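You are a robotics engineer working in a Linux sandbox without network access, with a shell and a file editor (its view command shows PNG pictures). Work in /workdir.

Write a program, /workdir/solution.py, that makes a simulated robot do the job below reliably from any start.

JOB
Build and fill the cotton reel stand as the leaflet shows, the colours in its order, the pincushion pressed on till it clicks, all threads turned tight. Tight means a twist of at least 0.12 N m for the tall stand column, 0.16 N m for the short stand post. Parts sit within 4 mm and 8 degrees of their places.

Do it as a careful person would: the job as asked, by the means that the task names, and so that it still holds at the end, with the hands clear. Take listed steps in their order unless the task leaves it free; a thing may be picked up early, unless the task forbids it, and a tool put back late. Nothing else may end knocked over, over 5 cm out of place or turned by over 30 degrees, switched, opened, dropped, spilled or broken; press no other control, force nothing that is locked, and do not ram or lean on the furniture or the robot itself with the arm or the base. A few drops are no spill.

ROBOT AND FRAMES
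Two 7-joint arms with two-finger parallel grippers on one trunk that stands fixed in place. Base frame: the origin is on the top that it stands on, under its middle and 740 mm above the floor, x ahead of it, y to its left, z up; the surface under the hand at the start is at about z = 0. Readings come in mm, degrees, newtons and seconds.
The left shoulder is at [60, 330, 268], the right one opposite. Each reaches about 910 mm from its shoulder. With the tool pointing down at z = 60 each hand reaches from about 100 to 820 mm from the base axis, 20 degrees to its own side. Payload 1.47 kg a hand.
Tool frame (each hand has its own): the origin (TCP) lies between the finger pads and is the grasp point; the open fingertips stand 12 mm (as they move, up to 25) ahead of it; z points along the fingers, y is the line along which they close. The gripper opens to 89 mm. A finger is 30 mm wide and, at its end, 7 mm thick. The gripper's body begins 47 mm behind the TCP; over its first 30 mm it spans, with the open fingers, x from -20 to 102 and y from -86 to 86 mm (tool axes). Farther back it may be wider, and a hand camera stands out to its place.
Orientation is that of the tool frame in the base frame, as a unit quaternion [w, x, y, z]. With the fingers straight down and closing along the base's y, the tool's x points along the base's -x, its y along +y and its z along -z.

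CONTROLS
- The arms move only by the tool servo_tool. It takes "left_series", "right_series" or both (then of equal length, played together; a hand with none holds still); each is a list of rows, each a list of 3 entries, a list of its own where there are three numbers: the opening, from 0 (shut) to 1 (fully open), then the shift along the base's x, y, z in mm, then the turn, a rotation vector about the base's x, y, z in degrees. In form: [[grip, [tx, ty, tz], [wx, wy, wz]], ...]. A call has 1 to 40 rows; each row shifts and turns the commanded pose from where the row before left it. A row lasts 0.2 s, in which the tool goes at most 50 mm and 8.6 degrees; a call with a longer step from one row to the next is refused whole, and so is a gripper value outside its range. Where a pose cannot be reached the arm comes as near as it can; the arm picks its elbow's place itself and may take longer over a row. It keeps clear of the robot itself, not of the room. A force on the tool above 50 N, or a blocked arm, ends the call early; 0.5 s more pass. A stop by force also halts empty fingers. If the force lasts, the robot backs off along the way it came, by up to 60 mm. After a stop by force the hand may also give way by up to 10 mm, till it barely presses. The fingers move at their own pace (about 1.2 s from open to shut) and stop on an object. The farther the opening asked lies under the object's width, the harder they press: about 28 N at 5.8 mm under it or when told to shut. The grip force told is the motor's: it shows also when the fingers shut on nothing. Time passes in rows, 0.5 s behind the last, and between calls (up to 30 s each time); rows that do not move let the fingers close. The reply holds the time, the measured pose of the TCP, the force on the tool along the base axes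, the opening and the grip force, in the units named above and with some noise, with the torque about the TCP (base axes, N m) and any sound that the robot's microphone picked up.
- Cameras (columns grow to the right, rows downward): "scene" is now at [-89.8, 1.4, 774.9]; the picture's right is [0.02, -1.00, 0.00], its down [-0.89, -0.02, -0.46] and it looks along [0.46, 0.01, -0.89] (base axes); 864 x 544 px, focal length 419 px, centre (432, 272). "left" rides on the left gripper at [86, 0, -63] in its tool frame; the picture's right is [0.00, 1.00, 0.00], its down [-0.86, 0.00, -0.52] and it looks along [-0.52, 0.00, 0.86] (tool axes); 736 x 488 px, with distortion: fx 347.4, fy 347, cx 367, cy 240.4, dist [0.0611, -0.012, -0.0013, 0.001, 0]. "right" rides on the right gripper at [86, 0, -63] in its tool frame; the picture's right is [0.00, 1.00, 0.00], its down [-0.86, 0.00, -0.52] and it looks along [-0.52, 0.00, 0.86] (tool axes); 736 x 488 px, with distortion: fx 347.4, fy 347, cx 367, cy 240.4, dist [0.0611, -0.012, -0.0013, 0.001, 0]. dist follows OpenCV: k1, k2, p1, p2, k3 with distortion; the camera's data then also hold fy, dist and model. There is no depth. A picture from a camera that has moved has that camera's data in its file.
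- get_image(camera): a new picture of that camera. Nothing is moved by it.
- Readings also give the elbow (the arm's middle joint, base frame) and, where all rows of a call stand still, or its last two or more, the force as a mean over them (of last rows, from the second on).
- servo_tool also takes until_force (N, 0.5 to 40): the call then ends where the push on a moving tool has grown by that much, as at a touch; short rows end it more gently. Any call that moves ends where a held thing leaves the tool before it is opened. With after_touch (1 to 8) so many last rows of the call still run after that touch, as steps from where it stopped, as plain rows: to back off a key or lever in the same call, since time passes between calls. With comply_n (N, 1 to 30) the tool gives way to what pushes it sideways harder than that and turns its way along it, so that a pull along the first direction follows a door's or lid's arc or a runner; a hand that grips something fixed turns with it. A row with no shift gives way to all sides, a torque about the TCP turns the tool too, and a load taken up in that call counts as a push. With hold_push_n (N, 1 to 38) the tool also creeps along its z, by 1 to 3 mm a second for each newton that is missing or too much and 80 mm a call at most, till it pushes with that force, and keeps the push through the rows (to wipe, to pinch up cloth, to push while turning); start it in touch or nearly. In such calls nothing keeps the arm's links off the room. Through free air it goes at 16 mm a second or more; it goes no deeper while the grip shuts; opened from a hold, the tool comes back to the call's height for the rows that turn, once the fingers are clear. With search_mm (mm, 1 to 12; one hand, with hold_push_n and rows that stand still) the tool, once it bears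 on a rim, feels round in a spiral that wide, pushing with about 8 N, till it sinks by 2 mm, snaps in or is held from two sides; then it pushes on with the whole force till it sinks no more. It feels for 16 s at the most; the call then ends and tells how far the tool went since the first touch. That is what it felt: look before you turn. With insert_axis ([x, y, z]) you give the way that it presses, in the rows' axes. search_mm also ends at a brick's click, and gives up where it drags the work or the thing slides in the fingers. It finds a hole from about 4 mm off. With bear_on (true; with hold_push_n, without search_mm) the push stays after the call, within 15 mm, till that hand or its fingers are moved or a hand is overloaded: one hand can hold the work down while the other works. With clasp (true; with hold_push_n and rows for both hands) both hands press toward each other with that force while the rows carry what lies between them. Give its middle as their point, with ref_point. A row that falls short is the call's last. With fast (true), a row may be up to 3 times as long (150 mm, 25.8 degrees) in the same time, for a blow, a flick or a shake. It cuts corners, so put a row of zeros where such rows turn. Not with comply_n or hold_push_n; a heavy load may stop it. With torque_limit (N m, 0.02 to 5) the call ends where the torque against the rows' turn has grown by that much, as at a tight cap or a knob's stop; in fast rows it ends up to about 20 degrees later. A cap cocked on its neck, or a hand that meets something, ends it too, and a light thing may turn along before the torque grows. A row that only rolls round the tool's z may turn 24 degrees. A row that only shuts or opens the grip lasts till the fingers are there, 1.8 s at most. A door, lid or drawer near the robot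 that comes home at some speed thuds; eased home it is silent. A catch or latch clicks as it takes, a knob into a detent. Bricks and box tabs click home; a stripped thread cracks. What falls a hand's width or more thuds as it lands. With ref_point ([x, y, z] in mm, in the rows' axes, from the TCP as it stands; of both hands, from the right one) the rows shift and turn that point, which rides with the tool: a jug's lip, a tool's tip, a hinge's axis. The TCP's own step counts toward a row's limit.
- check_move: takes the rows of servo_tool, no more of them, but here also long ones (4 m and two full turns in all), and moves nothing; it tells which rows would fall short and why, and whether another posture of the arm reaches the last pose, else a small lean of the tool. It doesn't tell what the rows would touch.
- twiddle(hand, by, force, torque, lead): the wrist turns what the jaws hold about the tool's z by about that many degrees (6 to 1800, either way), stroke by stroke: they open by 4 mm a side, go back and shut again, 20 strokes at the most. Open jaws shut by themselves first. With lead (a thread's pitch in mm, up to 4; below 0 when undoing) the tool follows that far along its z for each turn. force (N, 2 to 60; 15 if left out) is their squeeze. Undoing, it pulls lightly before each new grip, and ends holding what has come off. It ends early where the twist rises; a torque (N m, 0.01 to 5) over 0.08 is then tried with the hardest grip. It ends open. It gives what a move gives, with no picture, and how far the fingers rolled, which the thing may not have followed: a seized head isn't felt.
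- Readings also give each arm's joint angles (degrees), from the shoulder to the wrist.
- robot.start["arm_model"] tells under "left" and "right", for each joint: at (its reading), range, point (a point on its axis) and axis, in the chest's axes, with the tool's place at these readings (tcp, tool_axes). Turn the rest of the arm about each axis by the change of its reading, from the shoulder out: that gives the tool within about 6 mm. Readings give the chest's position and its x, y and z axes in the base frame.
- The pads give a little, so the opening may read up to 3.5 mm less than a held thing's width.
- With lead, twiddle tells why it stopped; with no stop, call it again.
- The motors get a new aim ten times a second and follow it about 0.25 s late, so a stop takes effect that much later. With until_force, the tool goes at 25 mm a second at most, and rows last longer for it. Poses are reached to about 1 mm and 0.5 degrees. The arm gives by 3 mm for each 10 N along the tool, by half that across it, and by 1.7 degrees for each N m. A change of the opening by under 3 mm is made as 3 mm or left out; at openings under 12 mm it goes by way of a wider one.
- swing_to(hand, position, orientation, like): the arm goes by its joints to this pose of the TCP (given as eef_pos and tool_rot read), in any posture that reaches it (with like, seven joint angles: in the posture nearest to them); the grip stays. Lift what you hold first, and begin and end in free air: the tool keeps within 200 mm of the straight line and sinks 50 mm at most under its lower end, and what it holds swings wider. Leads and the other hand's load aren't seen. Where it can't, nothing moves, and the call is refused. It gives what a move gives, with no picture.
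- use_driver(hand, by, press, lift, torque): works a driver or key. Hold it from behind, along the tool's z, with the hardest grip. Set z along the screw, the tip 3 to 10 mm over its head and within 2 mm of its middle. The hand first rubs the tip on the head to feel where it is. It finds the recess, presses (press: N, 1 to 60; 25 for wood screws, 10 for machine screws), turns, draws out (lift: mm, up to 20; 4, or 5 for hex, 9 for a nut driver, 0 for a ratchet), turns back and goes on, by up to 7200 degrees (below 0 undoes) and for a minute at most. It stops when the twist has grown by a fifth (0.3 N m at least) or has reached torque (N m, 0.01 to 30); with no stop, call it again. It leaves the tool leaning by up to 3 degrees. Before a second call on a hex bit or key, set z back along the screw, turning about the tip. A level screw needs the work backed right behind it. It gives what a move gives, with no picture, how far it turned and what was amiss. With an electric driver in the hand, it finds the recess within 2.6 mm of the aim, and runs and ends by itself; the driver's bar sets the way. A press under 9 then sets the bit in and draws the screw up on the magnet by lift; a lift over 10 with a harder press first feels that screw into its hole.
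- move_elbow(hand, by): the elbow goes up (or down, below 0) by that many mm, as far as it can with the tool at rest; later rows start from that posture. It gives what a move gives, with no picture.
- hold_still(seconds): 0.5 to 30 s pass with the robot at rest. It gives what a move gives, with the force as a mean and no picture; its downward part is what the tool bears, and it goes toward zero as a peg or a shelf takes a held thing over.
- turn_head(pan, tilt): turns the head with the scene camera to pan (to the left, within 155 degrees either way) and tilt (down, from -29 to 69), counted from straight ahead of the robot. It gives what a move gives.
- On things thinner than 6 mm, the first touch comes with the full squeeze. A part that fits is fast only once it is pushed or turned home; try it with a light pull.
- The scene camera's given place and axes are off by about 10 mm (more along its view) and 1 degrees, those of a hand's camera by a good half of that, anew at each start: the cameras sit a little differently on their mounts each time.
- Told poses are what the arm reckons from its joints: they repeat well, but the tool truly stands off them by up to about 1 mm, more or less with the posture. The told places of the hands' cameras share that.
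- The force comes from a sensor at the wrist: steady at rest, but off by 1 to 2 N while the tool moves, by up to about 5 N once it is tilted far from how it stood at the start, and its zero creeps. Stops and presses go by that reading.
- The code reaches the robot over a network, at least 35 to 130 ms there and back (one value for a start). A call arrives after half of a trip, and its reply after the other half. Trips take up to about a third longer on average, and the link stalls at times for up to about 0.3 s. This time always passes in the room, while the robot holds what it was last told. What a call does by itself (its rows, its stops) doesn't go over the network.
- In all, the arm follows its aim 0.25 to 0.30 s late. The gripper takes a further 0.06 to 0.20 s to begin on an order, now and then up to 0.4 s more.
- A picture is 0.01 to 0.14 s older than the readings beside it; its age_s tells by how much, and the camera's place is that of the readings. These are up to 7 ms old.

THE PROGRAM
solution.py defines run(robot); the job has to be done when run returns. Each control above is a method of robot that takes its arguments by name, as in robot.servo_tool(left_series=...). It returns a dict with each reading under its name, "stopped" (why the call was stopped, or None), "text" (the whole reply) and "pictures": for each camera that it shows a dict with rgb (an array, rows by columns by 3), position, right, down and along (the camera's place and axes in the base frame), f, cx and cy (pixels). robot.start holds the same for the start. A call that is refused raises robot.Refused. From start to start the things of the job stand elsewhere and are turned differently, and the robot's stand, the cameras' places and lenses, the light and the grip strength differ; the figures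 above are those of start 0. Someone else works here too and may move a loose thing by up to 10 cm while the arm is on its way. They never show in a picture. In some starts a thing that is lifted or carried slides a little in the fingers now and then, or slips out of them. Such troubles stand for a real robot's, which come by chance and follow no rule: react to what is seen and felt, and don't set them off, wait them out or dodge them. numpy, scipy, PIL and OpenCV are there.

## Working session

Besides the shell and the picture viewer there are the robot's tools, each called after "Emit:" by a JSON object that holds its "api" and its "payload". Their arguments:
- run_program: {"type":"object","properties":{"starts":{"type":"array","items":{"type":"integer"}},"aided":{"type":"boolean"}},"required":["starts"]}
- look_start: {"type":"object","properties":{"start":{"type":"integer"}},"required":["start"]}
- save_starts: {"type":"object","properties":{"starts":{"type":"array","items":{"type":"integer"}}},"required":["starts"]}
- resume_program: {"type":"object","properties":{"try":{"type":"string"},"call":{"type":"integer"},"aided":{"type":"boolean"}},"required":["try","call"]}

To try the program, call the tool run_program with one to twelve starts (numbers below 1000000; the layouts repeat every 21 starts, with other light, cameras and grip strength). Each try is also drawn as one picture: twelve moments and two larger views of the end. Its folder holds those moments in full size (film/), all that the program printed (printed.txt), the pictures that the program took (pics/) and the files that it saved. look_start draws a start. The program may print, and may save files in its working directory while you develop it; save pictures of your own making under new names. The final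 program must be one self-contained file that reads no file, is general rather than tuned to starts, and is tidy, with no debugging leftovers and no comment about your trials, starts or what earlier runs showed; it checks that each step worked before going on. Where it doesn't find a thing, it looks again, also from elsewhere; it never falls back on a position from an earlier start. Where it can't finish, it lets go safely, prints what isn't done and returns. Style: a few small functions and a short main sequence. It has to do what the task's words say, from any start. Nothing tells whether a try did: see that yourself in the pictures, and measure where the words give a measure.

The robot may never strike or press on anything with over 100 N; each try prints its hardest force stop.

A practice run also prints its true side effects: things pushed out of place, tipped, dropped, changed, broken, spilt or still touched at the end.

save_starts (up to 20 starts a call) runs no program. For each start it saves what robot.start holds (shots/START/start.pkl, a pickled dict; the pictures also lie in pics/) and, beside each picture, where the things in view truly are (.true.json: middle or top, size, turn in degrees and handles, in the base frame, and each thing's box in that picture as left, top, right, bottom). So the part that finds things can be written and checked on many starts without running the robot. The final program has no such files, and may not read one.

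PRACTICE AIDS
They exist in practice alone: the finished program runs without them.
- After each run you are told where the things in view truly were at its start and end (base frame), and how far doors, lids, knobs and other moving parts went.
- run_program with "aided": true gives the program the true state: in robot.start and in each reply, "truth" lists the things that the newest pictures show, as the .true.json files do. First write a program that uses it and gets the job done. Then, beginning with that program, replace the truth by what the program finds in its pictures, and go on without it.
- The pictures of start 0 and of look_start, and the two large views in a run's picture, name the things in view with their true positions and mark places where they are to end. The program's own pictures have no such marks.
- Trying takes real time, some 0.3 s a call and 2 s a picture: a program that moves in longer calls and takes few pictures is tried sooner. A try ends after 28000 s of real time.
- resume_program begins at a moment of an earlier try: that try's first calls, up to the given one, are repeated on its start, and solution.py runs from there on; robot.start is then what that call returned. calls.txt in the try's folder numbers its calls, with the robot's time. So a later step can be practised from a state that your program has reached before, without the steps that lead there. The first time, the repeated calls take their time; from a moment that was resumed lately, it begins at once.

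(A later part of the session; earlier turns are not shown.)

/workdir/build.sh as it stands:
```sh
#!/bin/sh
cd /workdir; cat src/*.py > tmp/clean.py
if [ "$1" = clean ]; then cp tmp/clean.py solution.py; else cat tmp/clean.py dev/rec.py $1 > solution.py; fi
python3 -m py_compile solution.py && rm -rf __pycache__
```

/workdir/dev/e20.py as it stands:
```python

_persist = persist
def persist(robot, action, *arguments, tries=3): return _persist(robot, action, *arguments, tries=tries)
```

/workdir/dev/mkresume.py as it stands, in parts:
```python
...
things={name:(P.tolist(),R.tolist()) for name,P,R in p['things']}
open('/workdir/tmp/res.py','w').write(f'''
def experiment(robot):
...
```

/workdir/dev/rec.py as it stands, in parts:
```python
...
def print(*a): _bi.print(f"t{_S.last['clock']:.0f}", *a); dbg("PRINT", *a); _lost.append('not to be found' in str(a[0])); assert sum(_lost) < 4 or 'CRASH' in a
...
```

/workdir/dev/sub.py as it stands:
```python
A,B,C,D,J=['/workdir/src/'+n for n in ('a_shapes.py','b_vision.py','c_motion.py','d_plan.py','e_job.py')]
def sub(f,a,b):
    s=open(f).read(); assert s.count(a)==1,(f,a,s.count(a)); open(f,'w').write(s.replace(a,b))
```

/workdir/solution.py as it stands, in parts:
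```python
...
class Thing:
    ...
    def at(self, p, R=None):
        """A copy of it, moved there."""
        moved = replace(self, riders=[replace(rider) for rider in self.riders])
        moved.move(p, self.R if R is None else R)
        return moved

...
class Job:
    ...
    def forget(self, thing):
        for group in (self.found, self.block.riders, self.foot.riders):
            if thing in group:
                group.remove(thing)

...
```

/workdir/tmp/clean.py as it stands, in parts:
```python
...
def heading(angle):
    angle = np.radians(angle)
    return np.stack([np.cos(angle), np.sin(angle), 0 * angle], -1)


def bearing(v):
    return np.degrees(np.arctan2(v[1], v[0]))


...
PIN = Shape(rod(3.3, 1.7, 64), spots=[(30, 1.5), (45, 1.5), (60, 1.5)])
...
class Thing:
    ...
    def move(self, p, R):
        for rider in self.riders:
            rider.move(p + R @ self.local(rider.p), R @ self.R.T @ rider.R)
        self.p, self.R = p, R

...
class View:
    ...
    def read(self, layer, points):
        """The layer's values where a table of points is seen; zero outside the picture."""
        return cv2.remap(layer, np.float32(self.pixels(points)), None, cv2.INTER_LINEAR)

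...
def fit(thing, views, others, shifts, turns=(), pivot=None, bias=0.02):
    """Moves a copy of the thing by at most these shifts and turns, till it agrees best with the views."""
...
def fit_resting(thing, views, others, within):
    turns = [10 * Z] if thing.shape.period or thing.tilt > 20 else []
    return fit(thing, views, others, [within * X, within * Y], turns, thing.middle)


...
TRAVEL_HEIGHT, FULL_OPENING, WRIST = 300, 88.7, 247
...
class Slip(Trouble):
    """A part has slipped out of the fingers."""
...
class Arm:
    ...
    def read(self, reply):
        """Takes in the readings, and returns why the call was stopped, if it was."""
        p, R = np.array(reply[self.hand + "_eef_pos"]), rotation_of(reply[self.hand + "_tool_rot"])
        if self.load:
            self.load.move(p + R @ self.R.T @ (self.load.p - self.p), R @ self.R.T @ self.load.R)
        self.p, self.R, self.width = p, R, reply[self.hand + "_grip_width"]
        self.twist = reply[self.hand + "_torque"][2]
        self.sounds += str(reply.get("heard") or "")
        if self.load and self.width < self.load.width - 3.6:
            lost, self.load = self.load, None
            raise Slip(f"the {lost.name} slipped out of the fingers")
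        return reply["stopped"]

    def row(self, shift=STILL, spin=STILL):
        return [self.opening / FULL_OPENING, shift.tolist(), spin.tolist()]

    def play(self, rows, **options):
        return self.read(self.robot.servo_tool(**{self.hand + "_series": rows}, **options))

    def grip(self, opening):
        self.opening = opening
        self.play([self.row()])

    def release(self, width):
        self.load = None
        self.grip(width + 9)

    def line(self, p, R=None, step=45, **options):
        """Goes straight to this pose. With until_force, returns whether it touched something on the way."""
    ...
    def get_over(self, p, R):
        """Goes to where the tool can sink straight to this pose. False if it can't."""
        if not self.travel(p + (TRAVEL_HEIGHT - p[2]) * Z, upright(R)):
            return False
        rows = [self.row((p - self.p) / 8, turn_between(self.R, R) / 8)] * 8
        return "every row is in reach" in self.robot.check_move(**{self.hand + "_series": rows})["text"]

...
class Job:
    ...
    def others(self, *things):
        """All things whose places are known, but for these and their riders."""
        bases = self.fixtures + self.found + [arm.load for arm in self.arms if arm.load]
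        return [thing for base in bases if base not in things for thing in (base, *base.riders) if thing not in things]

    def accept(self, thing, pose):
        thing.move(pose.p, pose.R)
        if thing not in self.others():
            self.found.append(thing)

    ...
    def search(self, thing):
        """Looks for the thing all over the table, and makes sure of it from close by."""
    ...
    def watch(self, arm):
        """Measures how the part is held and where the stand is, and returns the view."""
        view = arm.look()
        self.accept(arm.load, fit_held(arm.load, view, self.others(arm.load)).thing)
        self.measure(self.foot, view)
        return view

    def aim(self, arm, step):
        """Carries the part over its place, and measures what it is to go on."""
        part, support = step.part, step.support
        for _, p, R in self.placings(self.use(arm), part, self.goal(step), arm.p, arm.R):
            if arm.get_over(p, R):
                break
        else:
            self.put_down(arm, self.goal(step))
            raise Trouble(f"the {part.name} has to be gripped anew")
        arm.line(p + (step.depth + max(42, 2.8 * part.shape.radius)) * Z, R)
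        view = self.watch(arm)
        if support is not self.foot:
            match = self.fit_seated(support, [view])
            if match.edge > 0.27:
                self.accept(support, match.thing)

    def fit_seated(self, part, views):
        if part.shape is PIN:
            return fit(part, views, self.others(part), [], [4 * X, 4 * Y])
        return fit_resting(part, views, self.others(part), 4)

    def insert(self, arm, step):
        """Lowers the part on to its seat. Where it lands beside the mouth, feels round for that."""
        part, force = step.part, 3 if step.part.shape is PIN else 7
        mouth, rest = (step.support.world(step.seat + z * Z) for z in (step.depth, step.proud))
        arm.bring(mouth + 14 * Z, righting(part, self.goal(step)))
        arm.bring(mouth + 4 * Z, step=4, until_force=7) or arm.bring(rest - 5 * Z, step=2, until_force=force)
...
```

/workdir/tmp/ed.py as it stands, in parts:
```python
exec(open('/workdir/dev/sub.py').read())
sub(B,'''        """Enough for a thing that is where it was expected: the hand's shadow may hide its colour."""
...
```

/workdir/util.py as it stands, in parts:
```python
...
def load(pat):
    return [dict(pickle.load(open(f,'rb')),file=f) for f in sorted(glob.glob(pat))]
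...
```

```bash
cd /workdir && grep -A22 "^FETCH" runs/061_start104/log.txt | head -40 | cut -c1-200; python3 - <<'E'
import pickle
f=open('/workdir/runs/061_start104/truths.pkl','rb')
while True:
    try: n,name,t,T=pickle.load(f)
    except EOFError: break
    if 84<=n<=110:
        for u in T:
            if u['name'].startswith('tall'): print(n,name,u['centre'],u['tilt'])
E
grep -h "left the tool\|slipped" runs/*/log.txt | grep -v PRINT | cut -c1-150 | tail -40
```

```text
FETCH t107 tall stand column tall stand column
   #74 t140 swing l [460.5 328.5 299.4] f [-0.2 -0.2 -0.2] tz -0.01 w 88.9    [ 20 -16 -18 121  -5  74   4]
   #75 t142 swing l [274.7 667.3 299.5] f [-0.2 -0.4 -0.5] tz 0.00 w 88.9    [-39 -16 -16 121  -5  74   4]
   #76 t145 swing l [-129.4  737.6  329.9] f [-0.4 -0.4 -0.2] tz -0.01 w 88.9    [-91  -6 -22 107  -2  79   2]
   #77 t147 swing r [ 339.3 -615.7  300.2] f [0.1 0.2 0.1] tz 0.00 w 88.9    [-27 -16 -16 121  -5  74 -32]
   #78 t149 swing r [ 464.6 -153.   299.7] f [0.5 0.6 0.2] tz 0.01 w 88.9    [ 42  -7 -17 113  -2  75 -34]
HOVER t149 tall stand column tall stand column
   grip right cost 1.5 60 0 tilt 0 dir 0 [ 464.6 -153.7   61. ]
   #80 t151 servo r [ 465.2 -153.9  175.4] f [0.6 0.5 0.3] tz -0.01 w 39.6    
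   #82 image right
   fit tall stand column 2+0 d [ 0.8 -0.   0. ] [0. 0. 0.] e0.49 c0.53 true-est [-1.4  0.7  0. ] tilt 0
   #83 t153 servo r [ 465.6 -153.6  154.1] f [ 0.5  0.2 -0.2] tz 0.00 w 39.6    
   #85 image right
   fit tall stand column 2+0 d [-0.2  0.   0. ] [0. 0. 0.] e0.47 c0.56 true-est [-1.2  0.7  0. ] tilt 0
   #86 t158 servo r [ 465.1 -153.8   88.1] f [0.  0.4 0.2] tz 0.00 w 39.6 5    
   #87 t159 servo r [ 465.3 -153.9   79.8] f [0.4 0.6 0.2] tz 0.00 w 39.6 5    
   #88 t161 servo r [ 465.3 -153.8   79.9] f [0.5 0.6 0.4] tz 0.00 w 25.5    
   #89 t162 servo r [ 464.9 -154.1  110.4] f [0.4 0.  0.5] tz 0.01 w 8.8 stopped in row 4 (right hand): the held thing left the tool   
PRINT the tall stand column slipped out of the fingers
FETCH t162 tall stand column tall stand column
SEARCH t162 tall stand column
   #90 t164 servo r [ 464.5 -154.5  299.7] f [ 0.5  0.3 -0.8] tz -0.01 w 8.8    
   #91 t166 swing r [ 337.9 -617.2  299.8] f [-0.1  0.5 -0.6] tz 0.00 w 8.8    [-27 -16 -16 121  -5  74   4]
   #92 t169 swing r [-128.6 -738.7  330.2] f [ 0.3  0.4 -0.5] tz 0.01 w 8.8    [-92  -6 -21 106  -2  80   2]
   #93 t172 swing l [278.9 664.7 300.6] f [-0.3 -0.3 -0.1] tz -0.02 w 88.9    [-28 -30 -24 135 -15  58  12]
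   #94 t174 swing l [459.3 318.1 299.9] f [ 0.3 -0.2 -0.3] tz 0.00 w 88.9    [ 28 -29 -22 135 -14  58  12]
   #95 t177 swing l [265.5 -24.7 330.2] f [ 0.4 -0.7 -0.7] tz -0.01 w 88.9    [ 77 -26 -14 129  -8  62   7]
   #97 image left
   #98 t180 swing l [460.6 244.  329.7] f [ 0.5 -0.3 -0.3] tz -0.01 w 88.9    [ 33 -27 -17 129 -10  62   8]
   #100 image left
   #101 t184 swing l [396.6 564.1 329.9] f [-0.1 -0.3 -0.2] tz 0.00 w 88.9    [ -9 -27 -21 129 -13  63  10]
   #103 image left
   #104 t188 swing l [165.6 716.  299.9] f [ 0.  -0.7 -0.4] tz -0.01 w 88.9    [-54 -16 -18 121  -5  75   5]
   #105 t190 swing l [-130.6  736.9  329.9] f [-0.3 -0.5 -0.4] tz -0.01 w 88.9    [-91  -6 -22 106  -2  79   2]
   #106 t193 swing r [ 395.7 -565.8  330.8] f [ 0.5  0.1 -0.2] tz -0.01 w 8.8    [ -9 -28 -21 129 -12  62  10]
   #108 image right
   #109 t197 swing r [ 461.2 -246.   329.9] f [ 0.4  0.2 -0.5] tz 0.00 w 8.8    [ 32 -27 -17 129 -10  62   8]
   #111 image right
   #112 t200 swing r [264.3  24.3 330.1] f [ 0.4  0.5 -0.6] tz 0.00 w 8.8    [ 77 -27 -14 129  -8  62   7]
   #114 image right
84 hold_still [464.0, -153.0, 61.0] 0
85 get_image [464.0, -153.0, 61.0] 0
86 servo_tool [464.0, -153.0, 61.0] 0
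87 servo_tool [464.0, -153.0, 61.0] 0
88 servo_tool [464.0, -153.0, 61.0] 0
89 servo_tool [464.0, -154.0, 61.0] 0
90 servo_tool [463.0, -155.0, 250.0] 0
91 swing_to [337.0, -615.0, 251.0] 0
92 swing_to [-127.0, -737.0, 281.0] 0
93 swing_to [-127.0, -737.0, 281.0] 0
94 swing_to [-127.0, -737.0, 281.0] 0
95 swing_to [-127.0, -737.0, 281.0] 0
96 hold_still [-127.0, -737.0, 281.0] 0
97 get_image [-127.0, -737.0, 281.0] 0
98 swing_to [-127.0, -737.0, 281.0] 0
99 hold_still [-127.0, -737.0, 281.0] 0
100 get_image [-127.0, -737.0, 281.0] 0
101 swing_to [-127.0, -737.0, 281.0] 0
102 hold_still [-127.0, -737.0, 281.0] 0
103 get_image [-127.0, -737.0, 281.0] 0
104 swing_to [-127.0, -737.0, 281.0] 0
105 swing_to [-127.0, -738.0, 281.0] 0
106 swing_to [405.0, -571.0, 283.0] 15
107 hold_still [405.0, -571.0, 283.0] 15
108 get_image [405.0, -571.0, 283.0] 15
109 swing_to [472.0, -243.0, 282.0] 15
110 hold_still [472.0, -243.0, 282.0] 15
   #376 t606 servo r [444.4 -22.3 260.1] f [-0.2 -0.1  0. ] tz 0.01 w 0.0 stopped in row 6 (right hand): the held thing left the tool   
   #401 t640 swing l [412.5 151.4 300.2] f [-0.7 -4.6 -0.3] tz -0.01 w 0.0 stopped (left hand): the held thing left the tool thud  [ 27 -16   0 122   
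   #418 t659 servo l [434.7 185.6  65.5] f [1.1 0.  0. ] tz -0.02 w 0.0 stopped in row 4 (left hand): the held thing left the tool   
   #577 t999 servo l [154.5  22.8  64.3] f [ 0.5 -0.3 -0.5] tz -0.01 w 0.0 stopped in row 4 (left hand): the held thing left the tool   
   #364 t1280 swing l [316.1 154.6 281.9] f [-0.9 -0.9  0.5] tz 0.01 w 0.0 stopped (left hand): the held thing left the tool thud  [  56  -26  -32  13
   #556 t1738 swing r [ 140.3 -164.1  315.7] f [ 0.  -0.5  0.2] tz 0.02 w 0.0 stopped (right hand): the held thing left the tool thud  [ 98 -65 -16 14
   #85 t135 swing l [371.5  59.9 301.5] f [-5.6 -5.4  1.3] tz -0.02 w 0.0 stopped (left hand): the held thing left the tool thud  [ 60 -13 -18 118  -4
   #497 t914 servo r [ 403.2 -174.3   65.5] f [ 0.1 -0.4  0. ] tz -0.02 w 0.0 stopped in row 3 (right hand): the held thing left the tool   
   #715 t1326 swing r [263.1 -98.4 301.8] f [-1.3  0.6 -0.5] tz -0.04 w 0.0 stopped (right hand): the held thing left the tool thud  [ 53 -34  -4 135 
   #253 t488 swing l [213.8 114.5 323.8] f [ 2.8  2.4 -5.5] tz 0.20 w 0.0 stopped (left hand): the held thing left the tool thud  [ 42 -16   9 116   3
   #272 t475 servo l [ 54.1 224.3 297. ] f [1.2 0.8 0.5] tz 0.09 w 0.0 stopped in row 5 (left hand): the held thing left the tool thud  
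   #37 t589 servo l [ 66.6 166.9 296.3] f [0.7 0.5 0. ] tz 0.02 w 0.0 stopped in row 5 (left hand): the held thing left the tool thud  
   #280 t1013 servo l [ 442.7 -150.5   64.1] f [-0.3  0.6  0.3] tz -0.01 w 0.0 stopped in row 4 (left hand): the held thing left the tool   
   #249 t496 swing l [381.7 182.  305.6] f [-0.6 -4.1  0.1] tz -0.20 w 0.0 stopped (left hand): the held thing left the tool thud  [  9   2  15 101   
   #303 t499 servo r [472.8  95.2  84.6] f [ 0.7 -0.2  0. ] tz 0.00 w 0.0 stopped in row 1 (right hand): the held thing left the tool   
   #359 t576 servo l [185.9 471.5  77. ] f [-0.6 -0.5  0. ] tz 0.00 w 0.0 stopped in row 1 (left hand): the held thing left the tool   
   #382 t704 servo r [429.6 -33.4  75.6] f [-0.3 -0.5 -0.3] tz -0.02 w 0.0 stopped in row 1 (right hand): the held thing left the tool   
   #286 t1692 swing r [ -74.8 -751.7  325.6] f [-4.   3.1 -0.7] tz -0.06 w 0.0 stopped (right hand): the held thing left the tool thud  [-86  -8 -20 1
   #89 t162 servo r [ 464.9 -154.1  110.4] f [0.4 0.  0.5] tz 0.01 w 8.8 stopped in row 4 (right hand): the held thing left the tool   
```

```bash
cd /workdir && python3 - <<'E'
import glob,re,numpy as np
rows=[]
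for f in sorted(glob.glob('runs/0[4-6]*/log.txt')):
    ctx=''
    for l in open(f):
        if re.match(r'[A-Z_]+ t',l): ctx=l.strip()
        m=re.search(r'fit foot 2\+1 d \[(.*?)\] \[(.*?)\] e(\S+) c(\S+) true-est \[(.*?)\] tilt \d+ dyaw (\S+)',l)
        if m:
            rows.append((f[5:-8],ctx,np.array(m[1].split(),float),float(m[2].split()[2]),float(m[3]),float(m[4]),np.array(m[5].split(),float),float(m[6])))
print(len(rows))
dy=np.array([r[-1] for r in rows]); print(np.percentile(abs(dy),[50,90,99,100]))
for r in rows:
    if abs(r[-1])>2: print(r[0],r[1][:45],r[2][:2],r[3],r[4],r[5],r[6][:2],r[7])
E
```

```text
2089
[0.3 0.8 1.3 5. ]
042_start59 INSERT t404 right brass pin 3 [ 0.1 -0.1] -2.1 0.35 0.63 [ 0.6 -0.4] 2.2
060_start97 AIM t1368 right pincushion [ 0.  -0.5] 4.0 0.49 0.0 [ 0.2 -0.2] -5.0
060_start97 INSERT t1377 right pincushion [ 0.4 -0.7] -2.6 0.37 0.0 [-0.2  0.5] -2.4
```

```bash
cd /workdir && python3 - <<'E'
exec(open('dev/sub.py').read())
sub(C,'''            lost, self.load = self.load, None
            raise Slip(f"the {lost.name} slipped out of the fingers")
        return reply["stopped"]
''','''            lost, self.load = self.load, None
            self.set_free(lost)
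            raise Slip(f"the {lost.name} slipped out of the fingers")
        return reply["stopped"]

    def set_free(self, part):
        """The fingers may have caught a slipping part by its thin end. If so, stands it down and lets go of it."""
        self.grip(0)
        if self.width > 2:
            if self.p[2] > TRAVEL_HEIGHT - 30:
                self.get_over(*self.source[1:])
            self.line(self.p * [1, 1, 0] + 40 * Z, step=3, until_force=3)
            self.release(part.width)
''')
sub(J,'''        view = self.watch(arm)
        if support is not self.foot:
            match = self.fit_seated(support, [view])
            if match.edge > 0.27:
                self.accept(support, match.thing)

    def fit_seated(self, part, views):
        if part.shape is PIN:
            return fit(part, views, self.others(part), [], [4 * X, 4 * Y])
        return fit_resting(part, views, self.others(part), 4)
''','''        view = self.watch(arm)
        self.tried[part.name] += 1
        if support.shape is PIN:
            support.move(support.p, self.foot.R)
        if support is not self.foot:
            match = self.fit_seated(support, [view], warily=self.tried[part.name] % 2)
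            if match.edge > 0.27:
                self.accept(support, match.thing)

    def fit_seated(self, part, views, warily=False):
        """A pin may lean in its hole. A lean along the line of sight is hard to see, so a wary fit leaves it out."""
        if part.shape is not PIN:
            return fit_resting(part, views, self.others(part), 4)
        sight = heading(bearing(part.p - views[0].eye))
        return fit(part, views, self.others(part), [], [4 * sight] if warily else [4 * X, 4 * Y])
''')
E
cat dev/tpin2.py; grep -n "FETCH\|AIM\|PRINT" runs/061_start225/log.txt | tail -12; sed -n '/FETCH t4[0-9]* large red/,$p' runs/061_start225/log.txt | head -30 | cut -c1-160
```

```text
"""seated pins: true tip offset against the fit, along and across the line of sight"""
import re,multiprocessing as mp
exec(open('/workdir/dev/tg.py').read().split("if __name__=='__main__':\n    d,n,name")[0])
cases=[]
for d in sorted(glob.glob('/workdir/runs/04[2-7]*')+glob.glob('/workdir/runs/05[36]*')+glob.glob('/workdir/runs/061*')):
    try: L=open(d+'/log.txt').read().split('\n')
    except OSError: continue
    for l in L:
        if l[:3].isupper() and l[0]!=' ': stage=l.split()[0]
        if m:=re.match(r'   #(\d+) image (\w)',l): f=f'{d}/v{int(m[1]):04d}_{m[2]}.pkl'
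        if m:=re.match(r'   fit (brass pin \d) 0\+2',l): cases.append((f,m[1],stage))
def one(c):
    f,name,stage=c;p=loadv(f)[0]
    if 'things' not in p or not p['truth']: return None
    v=view(p);job=mkjob(p);foot=job.foot;k=int(name[-1])-1
    up=thing(name,foot.world(HOLE_CIRCLE*CORNERS[k]+6*Z),foot.R);O=job.others(up)
    T=[u for u in p['truth'] if u['name'].startswith('brass') and np.linalg.norm(u['centre']-up.middle)<8]
    if not T: return None
    a=unit((up.p-v.eye)*[1,1,0]);B=np.array([a,np.cross(Z,a)])
    m=fit(up,[v],O,[],[4*X,4*Y]);side=fit(up,[v],O,[],[4*a,.01*B[1]])
    return f[14:],stage,T[0]['tilt'],B@(T[0]['centre']-up.middle),B@m.thing.R[:,2]*64,m.edge,B@side.thing.R[:,2]*64,side.edge
if __name__=='__main__':
    with mp.Pool(2) as P: out=[r for r in P.map(one,cases,8) if r]
    pickle.dump(out,open('/workdir/tmp/tpin2.pkl','wb'))
    for st in 'SEEN_IN_PLACE','AIM':
        o=[r for r in out if r[1]==st];print(st,len(o),'true tilt',Counter(r[2] for r in o))
        for t in range(5):
            q=np.array([[*r[4],r[5]-r[7]] for r in o if r[2]==t])
            if len(q): print(' tilt',t,len(q),'along',np.percentile(q[:,0],[0,5,50,95,100]),'across',np.percentile(q[:,1],[0,5,50,95,100]),'gain*100',100*np.percentile(q[:,2],[50,95,100]))
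240:FETCH t440 brass pin 4 brass pin 4
257:AIM t456 left brass pin 4
278:FETCH t475 large yellow reel large yellow reel
293:AIM t492 left large yellow reel
315:FETCH t514 large red reel large red reel
330:AIM t531 left large red reel
349:PRINT the large red reel does not go in
350:AIM t563 left large red reel
369:PRINT the large red reel does not go in
370:AIM t596 left large red reel
389:PRINT the large red reel does not go in
401:PRINT not done: large red reel, large green reel, large blue reel, upper tier plate, short stand post, small white reel 1, small white reel 2, small pink reel 1, small pink reel 2, pincushion
```

```bash
cd /workdir && python3 dev/mkresume.py 061_start104 89 0 && python3 - <<'E'
s=open('/workdir/tmp/res.py').read()
s=s.replace("    left = job.steps[0:]\n","    left = job.steps[0:2]\n    a = job.arm; t = job.steps[0].part; job.forget(t); a.load = t; a.opening = 0; a.source = (t.at(t.p), a.p - 26 * Z, a.R)\n    try: a.read(robot.start)\n    except Slip as e: print(e)\n")
open('/workdir/tmp/res.py','w').write(s)
E
./build.sh tmp/res.py && tail -22 solution.py | cut -c1-150
```

```text
    finally: dbg('wall', _time.time() - t, 'cpu', _time.process_time())

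def experiment(robot):
    job = Job(robot); _S.job = job
    things, mounts, load = {'foot': ([277.33169257187154, -19.667869052573895, 0.0], [[0.9999999858174379, 0.00016841948797141138, 0.0], [-0.000168419
    for arm in job.arms: arm.mount = np.array(mounts[arm.hand]); arm.opening = arm.width
    job.arm = job.arms[1]
    for k, t in enumerate([job.foot, job.block] + [s.part for s in job.steps]):
        if t.name not in things: job.forget(t); continue
        t.p, t.R = map(np.array, things[t.name])
        if 2 <= k < 2 + 0: job.forget(t); job.foot.riders.append(t)
        elif t.name in load: job.forget(t); job.arm.load = t; job.arm.opening = 0
        elif t in job.block.riders and t.tilt < 5 and job.block.distance(t.p) < 0: pass
        elif k: job.forget(t); job.found.append(t)
    job.far = 530
    left = job.steps[0:2]
    a = job.arm; t = job.steps[0].part; job.forget(t); a.load = t; a.opening = 0; a.source = (t.at(t.p), a.p - 26 * Z, a.R)
    try: a.read(robot.start)
    except Slip as e: print(e)
    while left and persist(robot, job.do, left[0]): left.pop(0)
    persist(robot, job.leave)
    print("not done: " + ", ".join(step.part.name for step in left) if left else "the stand is built")
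```

Emit:
{"api": "resume_program", "payload": {"try": "runs/061_start104", "call": 89, "aided": true}}

```text
start 104: the program ran to its end; ended at 486 s after 124 calls; force stops 0; side effects: none; picture: runs/062_start104/film.png
truly, at the start (base frame, mm): iron stand foot middle [278.0, -20.0, 16.0], turned -90.0 degrees; brass reel pin middle [454.0, 231.0, 37.0], turned 70.0 degrees; brass reel pin middle [443.0, 199.0, 37.0], turned 70.0 degrees; brass reel pin middle [431.0, 167.0, 37.0], turned 70.0 degrees; brass reel pin middle [420.0, 135.0, 37.0], turned 70.0 degrees; large cotton reel middle [311.0, 155.0, 21.0], turned 38.0 degrees; large cotton reel middle [109.0, 46.0, 21.0], turned 67.0 degrees; upper tier plate middle [437.0, 2.0, 21.0], turned -83.0 degrees; small cotton reel middle [396.0, -270.0, 14.0], turned -21.0 degrees; small cotton reel middle [99.0, -98.0, 14.0], turned -130.0 degrees; small cotton reel middle [168.0, -231.0, 14.0], turned -48.0 degrees; small cotton reel middle [472.0, -370.0, 14.0], turned 122.0 degrees; tall stand column middle [464.0, -153.0, 61.0], turned -67.0 degrees; short stand post middle [322.0, -143.0, 31.0], turned -115.0 degrees; reel stand leaflet middle [625.0, -54.0, 133.0], turned -86.0 degrees; pin block middle [437.0, 183.0, 11.0], turned -110.0 degrees
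truly, at the end (base frame, mm): iron stand foot middle [278.0, -20.0, 16.0], turned -90.0 degrees; brass reel pin middle [454.0, 231.0, 37.0], turned 70.0 degrees; brass reel pin middle [443.0, 199.0, 37.0], turned 70.0 degrees; brass reel pin middle [431.0, 167.0, 37.0], turned 70.0 degrees; brass reel pin middle [323.0, 25.0, 38.0], turned 75.0 degrees; large cotton reel middle [311.0, 155.0, 21.0], turned 38.0 degrees; large cotton reel middle [109.0, 46.0, 21.0], turned 67.0 degrees; large cotton reel middle [171.0, 111.0, 21.0], turned 71.0 degrees; upper tier plate middle [437.0, 2.0, 21.0], turned -83.0 degrees; small cotton reel middle [396.0, -270.0, 14.0], turned -21.0 degrees; small cotton reel middle [99.0, -98.0, 14.0], turned -130.0 degrees; small cotton reel middle [168.0, -231.0, 14.0], turned -48.0 degrees; small cotton reel middle [472.0, -370.0, 14.0], turned 122.0 degrees; tall stand column middle [278.0, -20.0, 81.0], turned -48.0 degrees
t166 the tall stand column slipped out of the fingers
t486 the stand is built
```

```bash
cd /workdir && head -8 runs/062_start104/log.txt | cut -c1-150; python3 dev/mkresume.py 061_start225 274 6 && sed -i 's/left = job.steps\[6:\]/left = job.steps[6:8]/' tmp/res.py && ./build.sh tmp/res.py; sed -n 315,350p runs/061_start225/log.txt | cut -c1-150
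```

```text
wall start 22:42:28
   #1 t163 servo r [ 465.1 -154.2  110.3] f [ 0.4  0.1 -0.1] tz 0.00 w 8.8    
   #2 t164 servo r [ 465.3 -154.1  110.4] f [-0.1  0.1  0.5] tz 0.00 w 8.8 3 stopped in row 2 (right hand): touch   
   #3 t166 servo r [ 465.3 -154.1  110.3] f [0.3 0.1 0. ] tz 0.00 w 34.8    
PRINT the tall stand column slipped out of the fingers
FETCH t166 tall stand column tall stand column
SEARCH t166 tall stand column
   #4 t167 servo r [ 464.6 -154.8  300.2] f [0.4 0.1 0.2] tz 0.00 w 34.8    
FETCH t514 large red reel large red reel
   #266 t518 servo l [241.5  -8.3 299.9] f [ 0.1  0.4 -0.9] tz 0.02 w 41.2    
   #267 t520 swing l [445.3 397.1 299.7] f [ 0.2  0.1 -0.3] tz -0.01 w 41.2    [  8 -18 -16 122  -5  75  25]
HOVER t520 large red reel large red reel
   grip left cost 1.6 30 0 tilt 0 dir 0 [445.7 397.   21. ]
   #269 t521 servo l [446.5 396.5 139.4] f [ 0.3  0.3 -0.1] tz 0.00 w 46.0    
   #271 image left
   fit large red reel 2+0 d [-0.3  1.   0. ] [0. 0. 0.] e0.60 c0.83 true-est [-1.3 -0.   0. ] tilt 0
   #272 t524 servo l [444.8 399.2  78.5] f [ 0.1  0.4 -0.2] tz -0.02 w 46.0    
   #274 image left
   fit large red reel 2+0 d [-0.3  0.5  0. ] [0. 0. 0.] e0.63 c0.80 true-est [-1.1 -0.5  0. ] tilt 0
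   #275 t527 servo l [445.4 398.5  51.3] f [ 0.2  0.3 -0.3] tz 0.00 w 46.0 5    
   #276 t528 servo l [444.7 398.3  44.3] f [ 0.   0.4 -0.1] tz 0.00 w 46.0 5    
   #277 t530 servo l [444.8 398.3  44.3] f [0.1 0.3 0.1] tz 0.00 w 31.9    
   #278 t531 servo l [444.4 398.2  74.4] f [ 0.1  0.2 -0.6] tz 0.00 w 31.9    
AIM t531 left large red reel
   #279 t533 servo l [444.5 397.7 299.7] f [ 0.   0.2 -0.4] tz -0.01 w 31.9    
   #280 t535 swing l [245.6  85.9 300.2] f [ 0.1  0.3 -0.5] tz -0.01 w 31.9    [ 66 -34 -10 135  -6  79 -21]
   #282 t537 servo l [246.1  86.1 158.4] f [ 0.2  0.3 -0.5] tz 0.01 w 31.9    
   #284 image left
   held large red reel [ 0.2  0.2 -0. ] [0. 0. 0.] e0.63 true-est [-0.3  1.1 -0.2] tilt 0 
   fit foot 2+1 d [ 0.6 -0.1  0. ] [0.  0.  0.1] e0.48 c0.66 true-est [-0.2  1.5  6. ] tilt 0 dyaw -0.1
   fit brass pin 2 0+2 d [0. 0. 0.] [ 0.4 -0.2  0. ] e0.57 c0.15 true-est [-0.7  4.   0.1] tilt 0
INSERT t538 left large red reel
   #285 t540 servo l [246.9  81.6 127.7] f [ 0.   0.3 -0.4] tz 0.01 w 31.9    
   #286 t541 servo l [247.2  81.8 118.3] f [ 0.2  0.2 -0.5] tz 0.00 w 31.9 7    
   #287 t543 servo l [247.9  81.2 114. ] f [0.1 0.3 0.6] tz 0.00 w 31.9 7 stopped in row 5 (left hand): touch   
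   #289 image left
   held large red reel [ 0.1 -0.  -0. ] [0. 0. 0.] e0.62 true-est [-0.1  1.   0.3] tilt 0 
   fit foot 2+1 d [-0.   0.2  0. ] [0.  0.  0.1] e0.46 c0.58 true-est [-0.2  1.4  6. ] tilt 0 dyaw -0.2
   #290 t562 servo l [250.2  80.2 113.5] f [0.3 0.2 7.2] tz 0.00 w 31.9 8 4 [0, 0, -1]    
   #292 image left
   held large red reel [-0.5  2.2 -0.7] [ 3.7  0.6 -0. ] e0.64 true-est [-0.3  0.3  0.5] tilt 4 SLID
   fit foot 2+1 d [0.1 0.2 0. ] [ 0.  0. -0.] e0.47 c0.59 true-est [-0.3  1.2  6. ] tilt 0 dyaw -0.1
PRINT the large red reel does not go in
AIM t563 left large red reel
```

Emit:
{"api": "resume_program", "payload": {"try": "runs/061_start225", "call": 268, "aided": true}}

```text
start 225: the program ran to its end; ended at 604 s after 60 calls; force stops 0; side effects: none; picture: runs/063_start225/film.png
truly, at the start (base frame, mm): iron stand foot middle [287.0, 39.0, 16.0], turned 176.0 degrees; brass reel pin middle [482.0, 274.0, 37.0], turned 96.0 degrees; brass reel pin middle [486.0, 240.0, 37.0], turned 96.0 degrees; brass reel pin middle [489.0, 206.0, 37.0], turned 96.0 degrees; brass reel pin middle [493.0, 172.0, 37.0], turned 96.0 degrees; large cotton reel middle [7.0, 228.0, 21.0], turned -101.0 degrees; large cotton reel middle [285.0, 220.0, 21.0], turned 104.0 degrees; large cotton reel middle [444.0, 398.0, 21.0], turned -57.0 degrees; large cotton reel middle [196.0, 299.0, 21.0], turned 118.0 degrees; upper tier plate middle [465.0, 11.0, 21.0], turned 96.0 degrees; small cotton reel middle [99.0, -37.0, 14.0], turned -155.0 degrees; tall stand column middle [481.0, -98.0, 61.0], turned -73.0 degrees; short stand post middle [337.0, -205.0, 31.0], turned -34.0 degrees; pin block middle [487.0, 223.0, 11.0],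 turned -84.0 degrees; reel stand leaflet middle [642.0, 80.0, 133.0], turned -90.0 degrees
truly, at the end (base frame, mm): iron stand foot middle [287.0, 39.0, 16.0], turned 175.0 degrees; brass reel pin middle [336.0, 80.0, 38.0], turned 175.0 degrees; brass reel pin middle [246.0, 88.0, 38.0], turned 85.0 degrees; brass reel pin middle [328.0, -10.0, 38.0], turned 146.0 degrees; large cotton reel middle [7.0, 228.0, 21.0], turned -101.0 degrees; large cotton reel middle [336.0, 81.0, 41.0], turned 25.0 degrees; large cotton reel middle [246.0, 87.0, 41.0], turned -167.0 degrees; large cotton reel middle [239.0, -3.0, 41.0], turned 68.0 degrees; upper tier plate middle [465.0, 11.0, 21.0], turned 96.0 degrees; small cotton reel middle [99.0, -37.0, 14.0], turned -155.0 degrees; small cotton reel middle [254.0, -109.0, 14.0], turned -9.0 degrees; small cotton reel middle [146.0, 42.0, 14.0], turned -123.0 degrees; small cotton reel middle [229.0, 233.0, 14.0], turned -43.0 degrees; tall stand column middle [287.0, 39.0, 81.0], turned -78.0 degrees; short stand post middle [337.0, -205.0, 31.0], turned -34.0 degrees
t604 the stand is built
```

```bash
cd /workdir && grep "fit brass\|PRINT\|hold_push\|\[0, 0, -1\]" runs/063_start225/log.txt | cut -c1-150; cp -r src tmp/src_063; ./build.sh dev/e20.py; awk 'length>120' src/*.py; cat build.sh
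```

```text
   fit brass pin 2 0+1 d [0. 0. 0.] [-0.1  0.3  0. ] e0.49 c0.16 true-est [0.  1.2 0. ] tilt 0
   fit brass pin 1 0+1 d [0. 0. 0.] [-0.1 -0.4 -0. ] e0.60 c0.22 true-est [0.2 0.8 0. ] tilt 0
PRINT the stand is built
#!/bin/sh
cd /workdir; cat src/*.py > tmp/clean.py
if [ "$1" = clean ]; then cp tmp/clean.py solution.py; else cat tmp/clean.py dev/rec.py $1 > solution.py; fi
python3 -m py_compile solution.py && rm -rf __pycache__
```

```bash
cd /workdir && ./build.sh clean && cp solution.py tmp/final_candidate_2.py && wc -l solution.py && grep -n "dbg\|truth\|open(" solution.py
```

```text
1242 solution.py
```

Emit:
{"api": "run_program", "payload": {"starts": [105,106,107,108,109,110]}}

```text
start 105: the program ran to its end; ended at 1122 s after 618 calls; force stops 0; side effects: none; picture: runs/064_start105/film.png
truly, at the start (base frame, mm): iron stand foot middle [271.0, -18.0, 16.0], turned -93.0 degrees; brass reel pin middle [352.0, 223.0, 37.0], turned 98.0 degrees; brass reel pin middle [357.0, 189.0, 37.0], turned 98.0 degrees; brass reel pin middle [362.0, 155.0, 37.0], turned 98.0 degrees; brass reel pin middle [367.0, 122.0, 37.0], turned 98.0 degrees; large cotton reel middle [145.0, 212.0, 21.0], turned 39.0 degrees; large cotton reel middle [267.0, 172.0, 21.0], turned -70.0 degrees; large cotton reel middle [103.0, -1.0, 21.0], turned -119.0 degrees; large cotton reel middle [372.0, 347.0, 21.0], turned -65.0 degrees; upper tier plate middle [442.0, 27.0, 21.0], turned -176.0 degrees; small cotton reel middle [349.0, -197.0, 14.0], turned 56.0 degrees; small cotton reel middle [151.0, -146.0, 14.0], turned -157.0 degrees; small cotton reel middle [305.0, -219.0, 14.0], turned 96.0 degrees; small cotton reel middle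 [295.0, -144.0, 14.0], turned 44.0 degrees; tall stand column middle [474.0, -240.0, 61.0], turned -83.0 degrees; short stand post middle [208.0, -171.0, 31.0], turned -61.0 degrees
truly, at the end (base frame, mm): iron stand foot middle [271.0, -18.0, 16.0], turned -93.0 degrees; brass reel pin middle [223.0, -60.0, 38.0], turned 72.0 degrees; brass reel pin middle [313.0, -65.0, 38.0], turned 57.0 degrees; large cotton reel middle [314.0, -66.0, 41.0], turned 37.0 degrees; large cotton reel middle [318.0, 24.0, 41.0], turned -148.0 degrees; large cotton reel middle [228.0, 30.0, 41.0], turned -77.0 degrees; large cotton reel middle [223.0, -60.0, 41.0], turned -53.0 degrees; upper tier plate middle [271.0, -18.0, 126.0], turned 179.0 degrees; small cotton reel middle [294.0, -41.0, 127.0], turned 6.0 degrees; small cotton reel middle [247.0, -40.0, 127.0], turned -39.0 degrees; small cotton reel middle [248.0, 7.0, 127.0], turned -176.0 degrees; small cotton reel middle [295.0, 6.0, 127.0], turned 42.0 degrees; tall stand column middle [271.0, -18.0, 81.0], turned -86.0 degrees; short stand post middle [271.0, -18.0, 162.0], turned -59.0 degrees; pincushion middle [271.0, -18.0, 202.0], turned 155.0 degrees
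the fingers missed the small pink reel 2
the small pink reel 2 was not where it had been
the stand is built

start 106: the program ran to its end; ended at 1100 s after 603 calls; force stops 0; side effects: none; picture: runs/064_start106/film.png
truly, at the start (base frame, mm): iron stand foot middle [272.0, -3.0, 16.0], turned -90.0 degrees; brass reel pin middle [383.0, 221.0, 37.0], turned 90.0 degrees; brass reel pin middle [383.0, 187.0, 37.0], turned 90.0 degrees; brass reel pin middle [383.0, 153.0, 37.0], turned 90.0 degrees; brass reel pin middle [383.0, 119.0, 37.0], turned 90.0 degrees; large cotton reel middle [445.0, 103.0, 21.0], turned -4.0 degrees; large cotton reel middle [478.0, 228.0, 21.0], turned -41.0 degrees; large cotton reel middle [446.0, -65.0, 21.0], turned 48.0 degrees; large cotton reel middle [217.0, 196.0, 21.0], turned 29.0 degrees; upper tier plate middle [304.0, -168.0, 21.0], turned 165.0 degrees; tall stand column middle [407.0, -257.0, 61.0], turned 121.0 degrees; short stand post middle [466.0, -180.0, 31.0], turned -116.0 degrees; pincushion middle [315.0, -372.0, 18.0], turned 169.0 degrees; pin block middle [383.0, 170.0, 11.0], turned -90.0 degrees; reel stand leaflet middle [637.0, -27.0, 133.0], turned -92.0 degrees
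truly, at the end (base frame, mm): iron stand foot middle [272.0, -4.0, 16.0], turned -90.0 degrees; brass reel pin middle [318.0, 41.0, 38.0], turned 59.0 degrees; brass reel pin middle [227.0, 41.0, 38.0], turned 91.0 degrees; large cotton reel middle [317.0, -49.0, 41.0], turned -49.0 degrees; large cotton reel middle [318.0, 42.0, 41.0], turned 3.0 degrees; large cotton reel middle [228.0, 41.0, 41.0], turned 30.0 degrees; large cotton reel middle [227.0, -49.0, 41.0], turned 57.0 degrees; tall stand column middle [272.0, -4.0, 81.0], turned 162.0 degrees
the large yellow reel was not where it had been
the stand is built

start 107: the program ran to its end; ended at 1014 s after 575 calls; force stops 0; side effects: none; picture: runs/064_start107/film.png
truly, at the start (base frame, mm): iron stand foot middle [232.0, 290.0, 16.0], turned 179.0 degrees; brass reel pin middle [273.0, 592.0, 37.0], turned 89.0 degrees; brass reel pin middle [272.0, 558.0, 37.0], turned 89.0 degrees; brass reel pin middle [272.0, 524.0, 37.0], turned 89.0 degrees; brass reel pin middle [271.0, 490.0, 37.0], turned 89.0 degrees; large cotton reel middle [308.0, 102.0, 21.0], turned 45.0 degrees; large cotton reel middle [88.0, 548.0, 21.0], turned 154.0 degrees; large cotton reel middle [175.0, 559.0, 21.0], turned -144.0 degrees; large cotton reel middle [498.0, 311.0, 21.0], turned 162.0 degrees; upper tier plate middle [186.0, 472.0, 21.0], turned 177.0 degrees; small cotton reel middle [169.0, 122.0, 14.0], turned -116.0 degrees; small cotton reel middle [455.0, 187.0, 14.0], turned -167.0 degrees; small cotton reel middle [342.0, 160.0, 14.0], turned 80.0 degrees; small cotton reel middle [393.0, 137.0, 14.0], turned 141.0 degrees; tall stand column middle [77.0, 103.0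, 61.0], turned -82.0 degrees; short stand post middle [427.0, -73.0, 31.0], turned 39.0 degrees
truly, at the end (base frame, mm): iron stand foot middle [232.0, 291.0, 16.0], turned 179.0 degrees; brass reel pin middle [278.0, 335.0, 38.0], turned 14.0 degrees; brass reel pin middle [187.0, 336.0, 38.0], turned 59.0 degrees; brass reel pin middle [276.0, 244.0, 38.0], turned 29.0 degrees; large cotton reel middle [276.0, 244.0, 41.0], turned 74.0 degrees; large cotton reel middle [278.0, 335.0, 41.0], turned 64.0 degrees; large cotton reel middle [187.0, 337.0, 41.0], turned -145.0 degrees; large cotton reel middle [186.0, 246.0, 41.0], turned -19.0 degrees; upper tier plate middle [232.0, 291.0, 126.0], turned 92.0 degrees; small cotton reel middle [257.0, 268.0, 127.0], turned -87.0 degrees; small cotton reel middle [254.0, 316.0, 127.0], turned -63.0 degrees; small cotton reel middle [207.0, 313.0, 127.0], turned 47.0 degrees; tall stand column middle [232.0, 291.0, 81.0], turned -68.0 degrees; short stand post middle [232.0, 291.0, 162.0], turned 17.0 degrees; pincushion middle [232.0, 291.0, 202.0], turned 139.0 degrees
the stand is built

start 108: the program ran to its end; ended at 1024 s after 581 calls; force stops 0; side effects: none; picture: runs/064_start108/film.png
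truly, at the start (base frame, mm): iron stand foot middle [278.0, -120.0, 16.0], turned -90.0 degrees; brass reel pin middle [357.0, 131.0, 37.0], turned 79.0 degrees; brass reel pin middle [350.0, 97.0, 37.0], turned 79.0 degrees; brass reel pin middle [344.0, 64.0, 37.0], turned 79.0 degrees; brass reel pin middle [338.0, 30.0, 37.0], turned 79.0 degrees; large cotton reel middle [265.0, 12.0, 21.0], turned 71.0 degrees; large cotton reel middle [441.0, 38.0, 21.0], turned -145.0 degrees; large cotton reel middle [262.0, 137.0, 21.0], turned 147.0 degrees; large cotton reel middle [353.0, 232.0, 21.0], turned -45.0 degrees; upper tier plate middle [458.0, -135.0, 21.0], turned -91.0 degrees; small cotton reel middle [321.0, -297.0, 14.0], turned 1.0 degrees; small cotton reel middle [468.0, -265.0, 14.0], turned 122.0 degrees; small cotton reel middle [368.0, -243.0, 14.0], turned -41.0 degrees; pincushion middle [383.0, -328.0, 18.0], turned -174.0 degrees; pin block middle [347.0, 80.0, 11.0], turned -101.0 degrees; reel stand leaflet middle [645.0, -155.0, 133.0], turned -90.0 degrees
truly, at the end (base frame, mm): iron stand foot middle [278.0, -120.0, 16.0], turned -90.0 degrees; brass reel pin middle [323.0, -165.0, 38.0], turned 60.0 degrees; brass reel pin middle [233.0, -74.0, 38.0], turned -15.0 degrees; brass reel pin middle [323.0, -74.0, 38.0], turned 15.0 degrees; large cotton reel middle [323.0, -165.0, 41.0], turned 117.0 degrees; large cotton reel middle [323.0, -75.0, 41.0], turned 140.0 degrees; large cotton reel middle [233.0, -75.0, 41.0], turned 117.0 degrees; large cotton reel middle [234.0, -166.0, 41.0], turned -135.0 degrees; upper tier plate middle [278.0, -120.0, 126.0], turned -178.0 degrees; tall stand column middle [278.0, -120.0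, 81.0], turned 167.0 degrees
the stand is built

start 109: the program ran to its end; ended at 1187 s after 674 calls; force stops 0; side effects: none; picture: runs/064_start109/film.png
truly, at the start (base frame, mm): iron stand foot middle [277.0, -10.0, 16.0], turned -93.0 degrees; brass reel pin middle [363.0, 251.0, 37.0], turned 84.0 degrees; brass reel pin middle [360.0, 217.0, 37.0], turned 84.0 degrees; brass reel pin middle [356.0, 184.0, 37.0], turned 84.0 degrees; brass reel pin middle [352.0, 150.0, 37.0], turned 84.0 degrees; large cotton reel middle [143.0, 124.0, 21.0], turned 154.0 degrees; large cotton reel middle [132.0, 207.0, 21.0], turned -59.0 degrees; large cotton reel middle [444.0, 116.0, 21.0], turned -77.0 degrees; upper tier plate middle [436.0, -2.0, 21.0], turned -178.0 degrees; small cotton reel middle [354.0, -226.0, 14.0], turned -170.0 degrees; small cotton reel middle [149.0, -113.0, 14.0], turned 132.0 degrees; small cotton reel middle [78.0, -185.0, 14.0], turned -119.0 degrees; small cotton reel middle [407.0, -226.0, 14.0], turned -75.0 degrees; tall stand column middle [375.0, -163.0, 61.0], turned -134.0 degrees; short stand post middle [419.0, -100.0, 31.0], turned -77.0 degrees; pincushion middle [336.0, -293.0, 18.0], turned -57.0 degrees
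truly, at the end (base frame, mm): iron stand foot middle [276.0, -10.0, 16.0], turned -93.0 degrees; brass reel pin middle [324.0, 33.0, 38.0], turned 57.0 degrees; brass reel pin middle [233.0, 38.0, 38.0], turned 87.0 degrees; brass reel pin middle [229.0, -53.0, 38.0], turned 50.0 degrees; brass reel pin middle [319.0, -57.0, 38.0], turned 42.0 degrees; large cotton reel middle [319.0, -57.0, 41.0], turned -179.0 degrees; large cotton reel middle [323.0, 34.0, 41.0], turned -32.0 degrees; large cotton reel middle [234.0, 38.0, 41.0], turned 120.0 degrees; large cotton reel middle [229.0, -53.0, 41.0], turned -65.0 degrees; upper tier plate middle [277.0, -10.0, 126.0], turned 179.0 degrees; small cotton reel middle [254.0, 14.0, 127.0], turned -54.0 degrees; small cotton reel middle [300.0, 14.0, 127.0], turned 114.0 degrees; small cotton reel middle [299.0, -33.0, 127.0], turned 132.0 degrees; small cotton reel middle [253.0, -32.0, 127.0], turned 117.0 degrees; tall stand column middle [276.0, -10.0, 81.0], turned -108.0 degrees; short stand post middle [276.0, -10.0, 162.0], turned -86.0 degrees
the upper tier plate slipped out of the fingers
the stand is built

start 110: the program ran to its end; ended at 1027 s after 591 calls; force stops 0; side effects: none; picture: runs/064_start110/film.png
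truly, at the start (base frame, mm): iron stand foot middle [303.0, -129.0, 16.0], turned -99.0 degrees; brass reel pin middle [383.0, 109.0, 37.0], turned 67.0 degrees; brass reel pin middle [370.0, 77.0, 37.0], turned 67.0 degrees; brass reel pin middle [357.0, 46.0, 37.0], turned 67.0 degrees; brass reel pin middle [343.0, 15.0, 37.0], turned 67.0 degrees; large cotton reel middle [272.0, 155.0, 21.0], turned 37.0 degrees; large cotton reel middle [307.0, 221.0, 21.0], turned -141.0 degrees; large cotton reel middle [262.0, 11.0, 21.0], turned 177.0 degrees; large cotton reel middle [133.0, 89.0, 21.0], turned 90.0 degrees; upper tier plate middle [441.0, -318.0, 21.0], turned 175.0 degrees; small cotton reel middle [75.0, -102.0, 14.0], turned -68.0 degrees; small cotton reel middle [54.0, -201.0, 14.0], turned 158.0 degrees; small cotton reel middle [266.0, -296.0, 14.0], turned 51.0 degrees; small cotton reel middle [444.0, -399.0, 14.0], turned 133.0 degrees; short stand post middle [136.0, -163.0, 31.0], turned -112.0 degrees; pincushion middle [271.0, -357.0, 18.0], turned -39.0 degrees
truly, at the end (base frame, mm): iron stand foot middle [303.0, -130.0, 16.0], turned -99.0 degrees; brass reel pin middle [341.0, -182.0, 38.0], turned -7.0 degrees; brass reel pin middle [252.0, -167.0, 38.0], turned 66.0 degrees; brass reel pin middle [355.0, -92.0, 38.0], turned 6.0 degrees; large cotton reel middle [340.0, -181.0, 41.0], turned 58.0 degrees; large cotton reel middle [355.0, -92.0, 41.0], turned -104.0 degrees; large cotton reel middle [264.0, -77.0, 41.0], turned 153.0 degrees; large cotton reel middle [252.0, -167.0, 41.0], turned 81.0 degrees; upper tier plate middle [303.0, -129.0, 126.0], turned 173.0 degrees; small cotton reel middle [324.0, -155.0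, 127.0], turned -17.0 degrees; small cotton reel middle [277.0, -150.0, 127.0], turned -90.0 degrees; small cotton reel middle [283.0, -104.0, 127.0], turned -123.0 degrees; small cotton reel middle [329.0, -109.0, 127.0], turned -116.0 degrees; tall stand column middle [303.0, -130.0, 81.0], turned 146.0 degrees; short stand post middle [303.0, -130.0, 162.0], turned -156.0 degrees; pincushion middle [303.0, -130.0, 202.0], turned -3.0 degrees
the stand is built
```

```bash
cd /workdir && cat dev/endpics.py; python3 dev/endpics.py tmp/end64.png 064_start105 064_start106 064_start107 064_start108 064_start109 064_start110
```

```text
import sys, glob, json, cv2, numpy as np
rows=[]
for d in sys.argv[2:]:
    ps=sorted(glob.glob(d+'/pics/*.png'), key=lambda s:int(s.split('/')[-1].split('_')[0]))
    tiles=[]
    for p in (ps[-3],ps[-1]):
        im=cv2.imread(p); j=json.load(open(p[:-4]+'.json'))
        r,dn=np.array(j['right']),np.array(j['down'])
        for v,c,n in (([1,0,0],(0,0,255),'far'),([0,1,0],(0,255,0),'left')):
            e=np.array([r@v,dn@v]); e=e/np.linalg.norm(e)*50
            cv2.arrowedLine(im,(80,90),(int(80+e[0]),int(90+e[1])),c,2); cv2.putText(im,n,(int(70+1.3*e[0]),int(95+1.3*e[1])),0,0.7,c,2)
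        cv2.putText(im,d.split('_')[-1],(560,30),0,1,(0,255,255),2)
        tiles.append(cv2.resize(im,None,fx=0.6,fy=0.6,interpolation=cv2.INTER_AREA))
    rows.append(np.hstack(tiles))
if len(rows)%2: rows.append(rows[0]*0)
cv2.imwrite(sys.argv[1],np.vstack([np.hstack(rows[i:i+2]) for i in range(0,len(rows),2)]))Traceback (most recent call last):
  File "/workdir/dev/endpics.py", line 6, in <module>
    for p in (ps[-3],ps[-1]):
              ~~^^^^
IndexError: list index out of range
```

```bash
cd /workdir && python3 dev/endpics.py tmp/end64.png runs/064_start105 runs/064_start106 runs/064_start107 runs/064_start108 runs/064_start109 runs/064_start110
```

```text
(no output)
```

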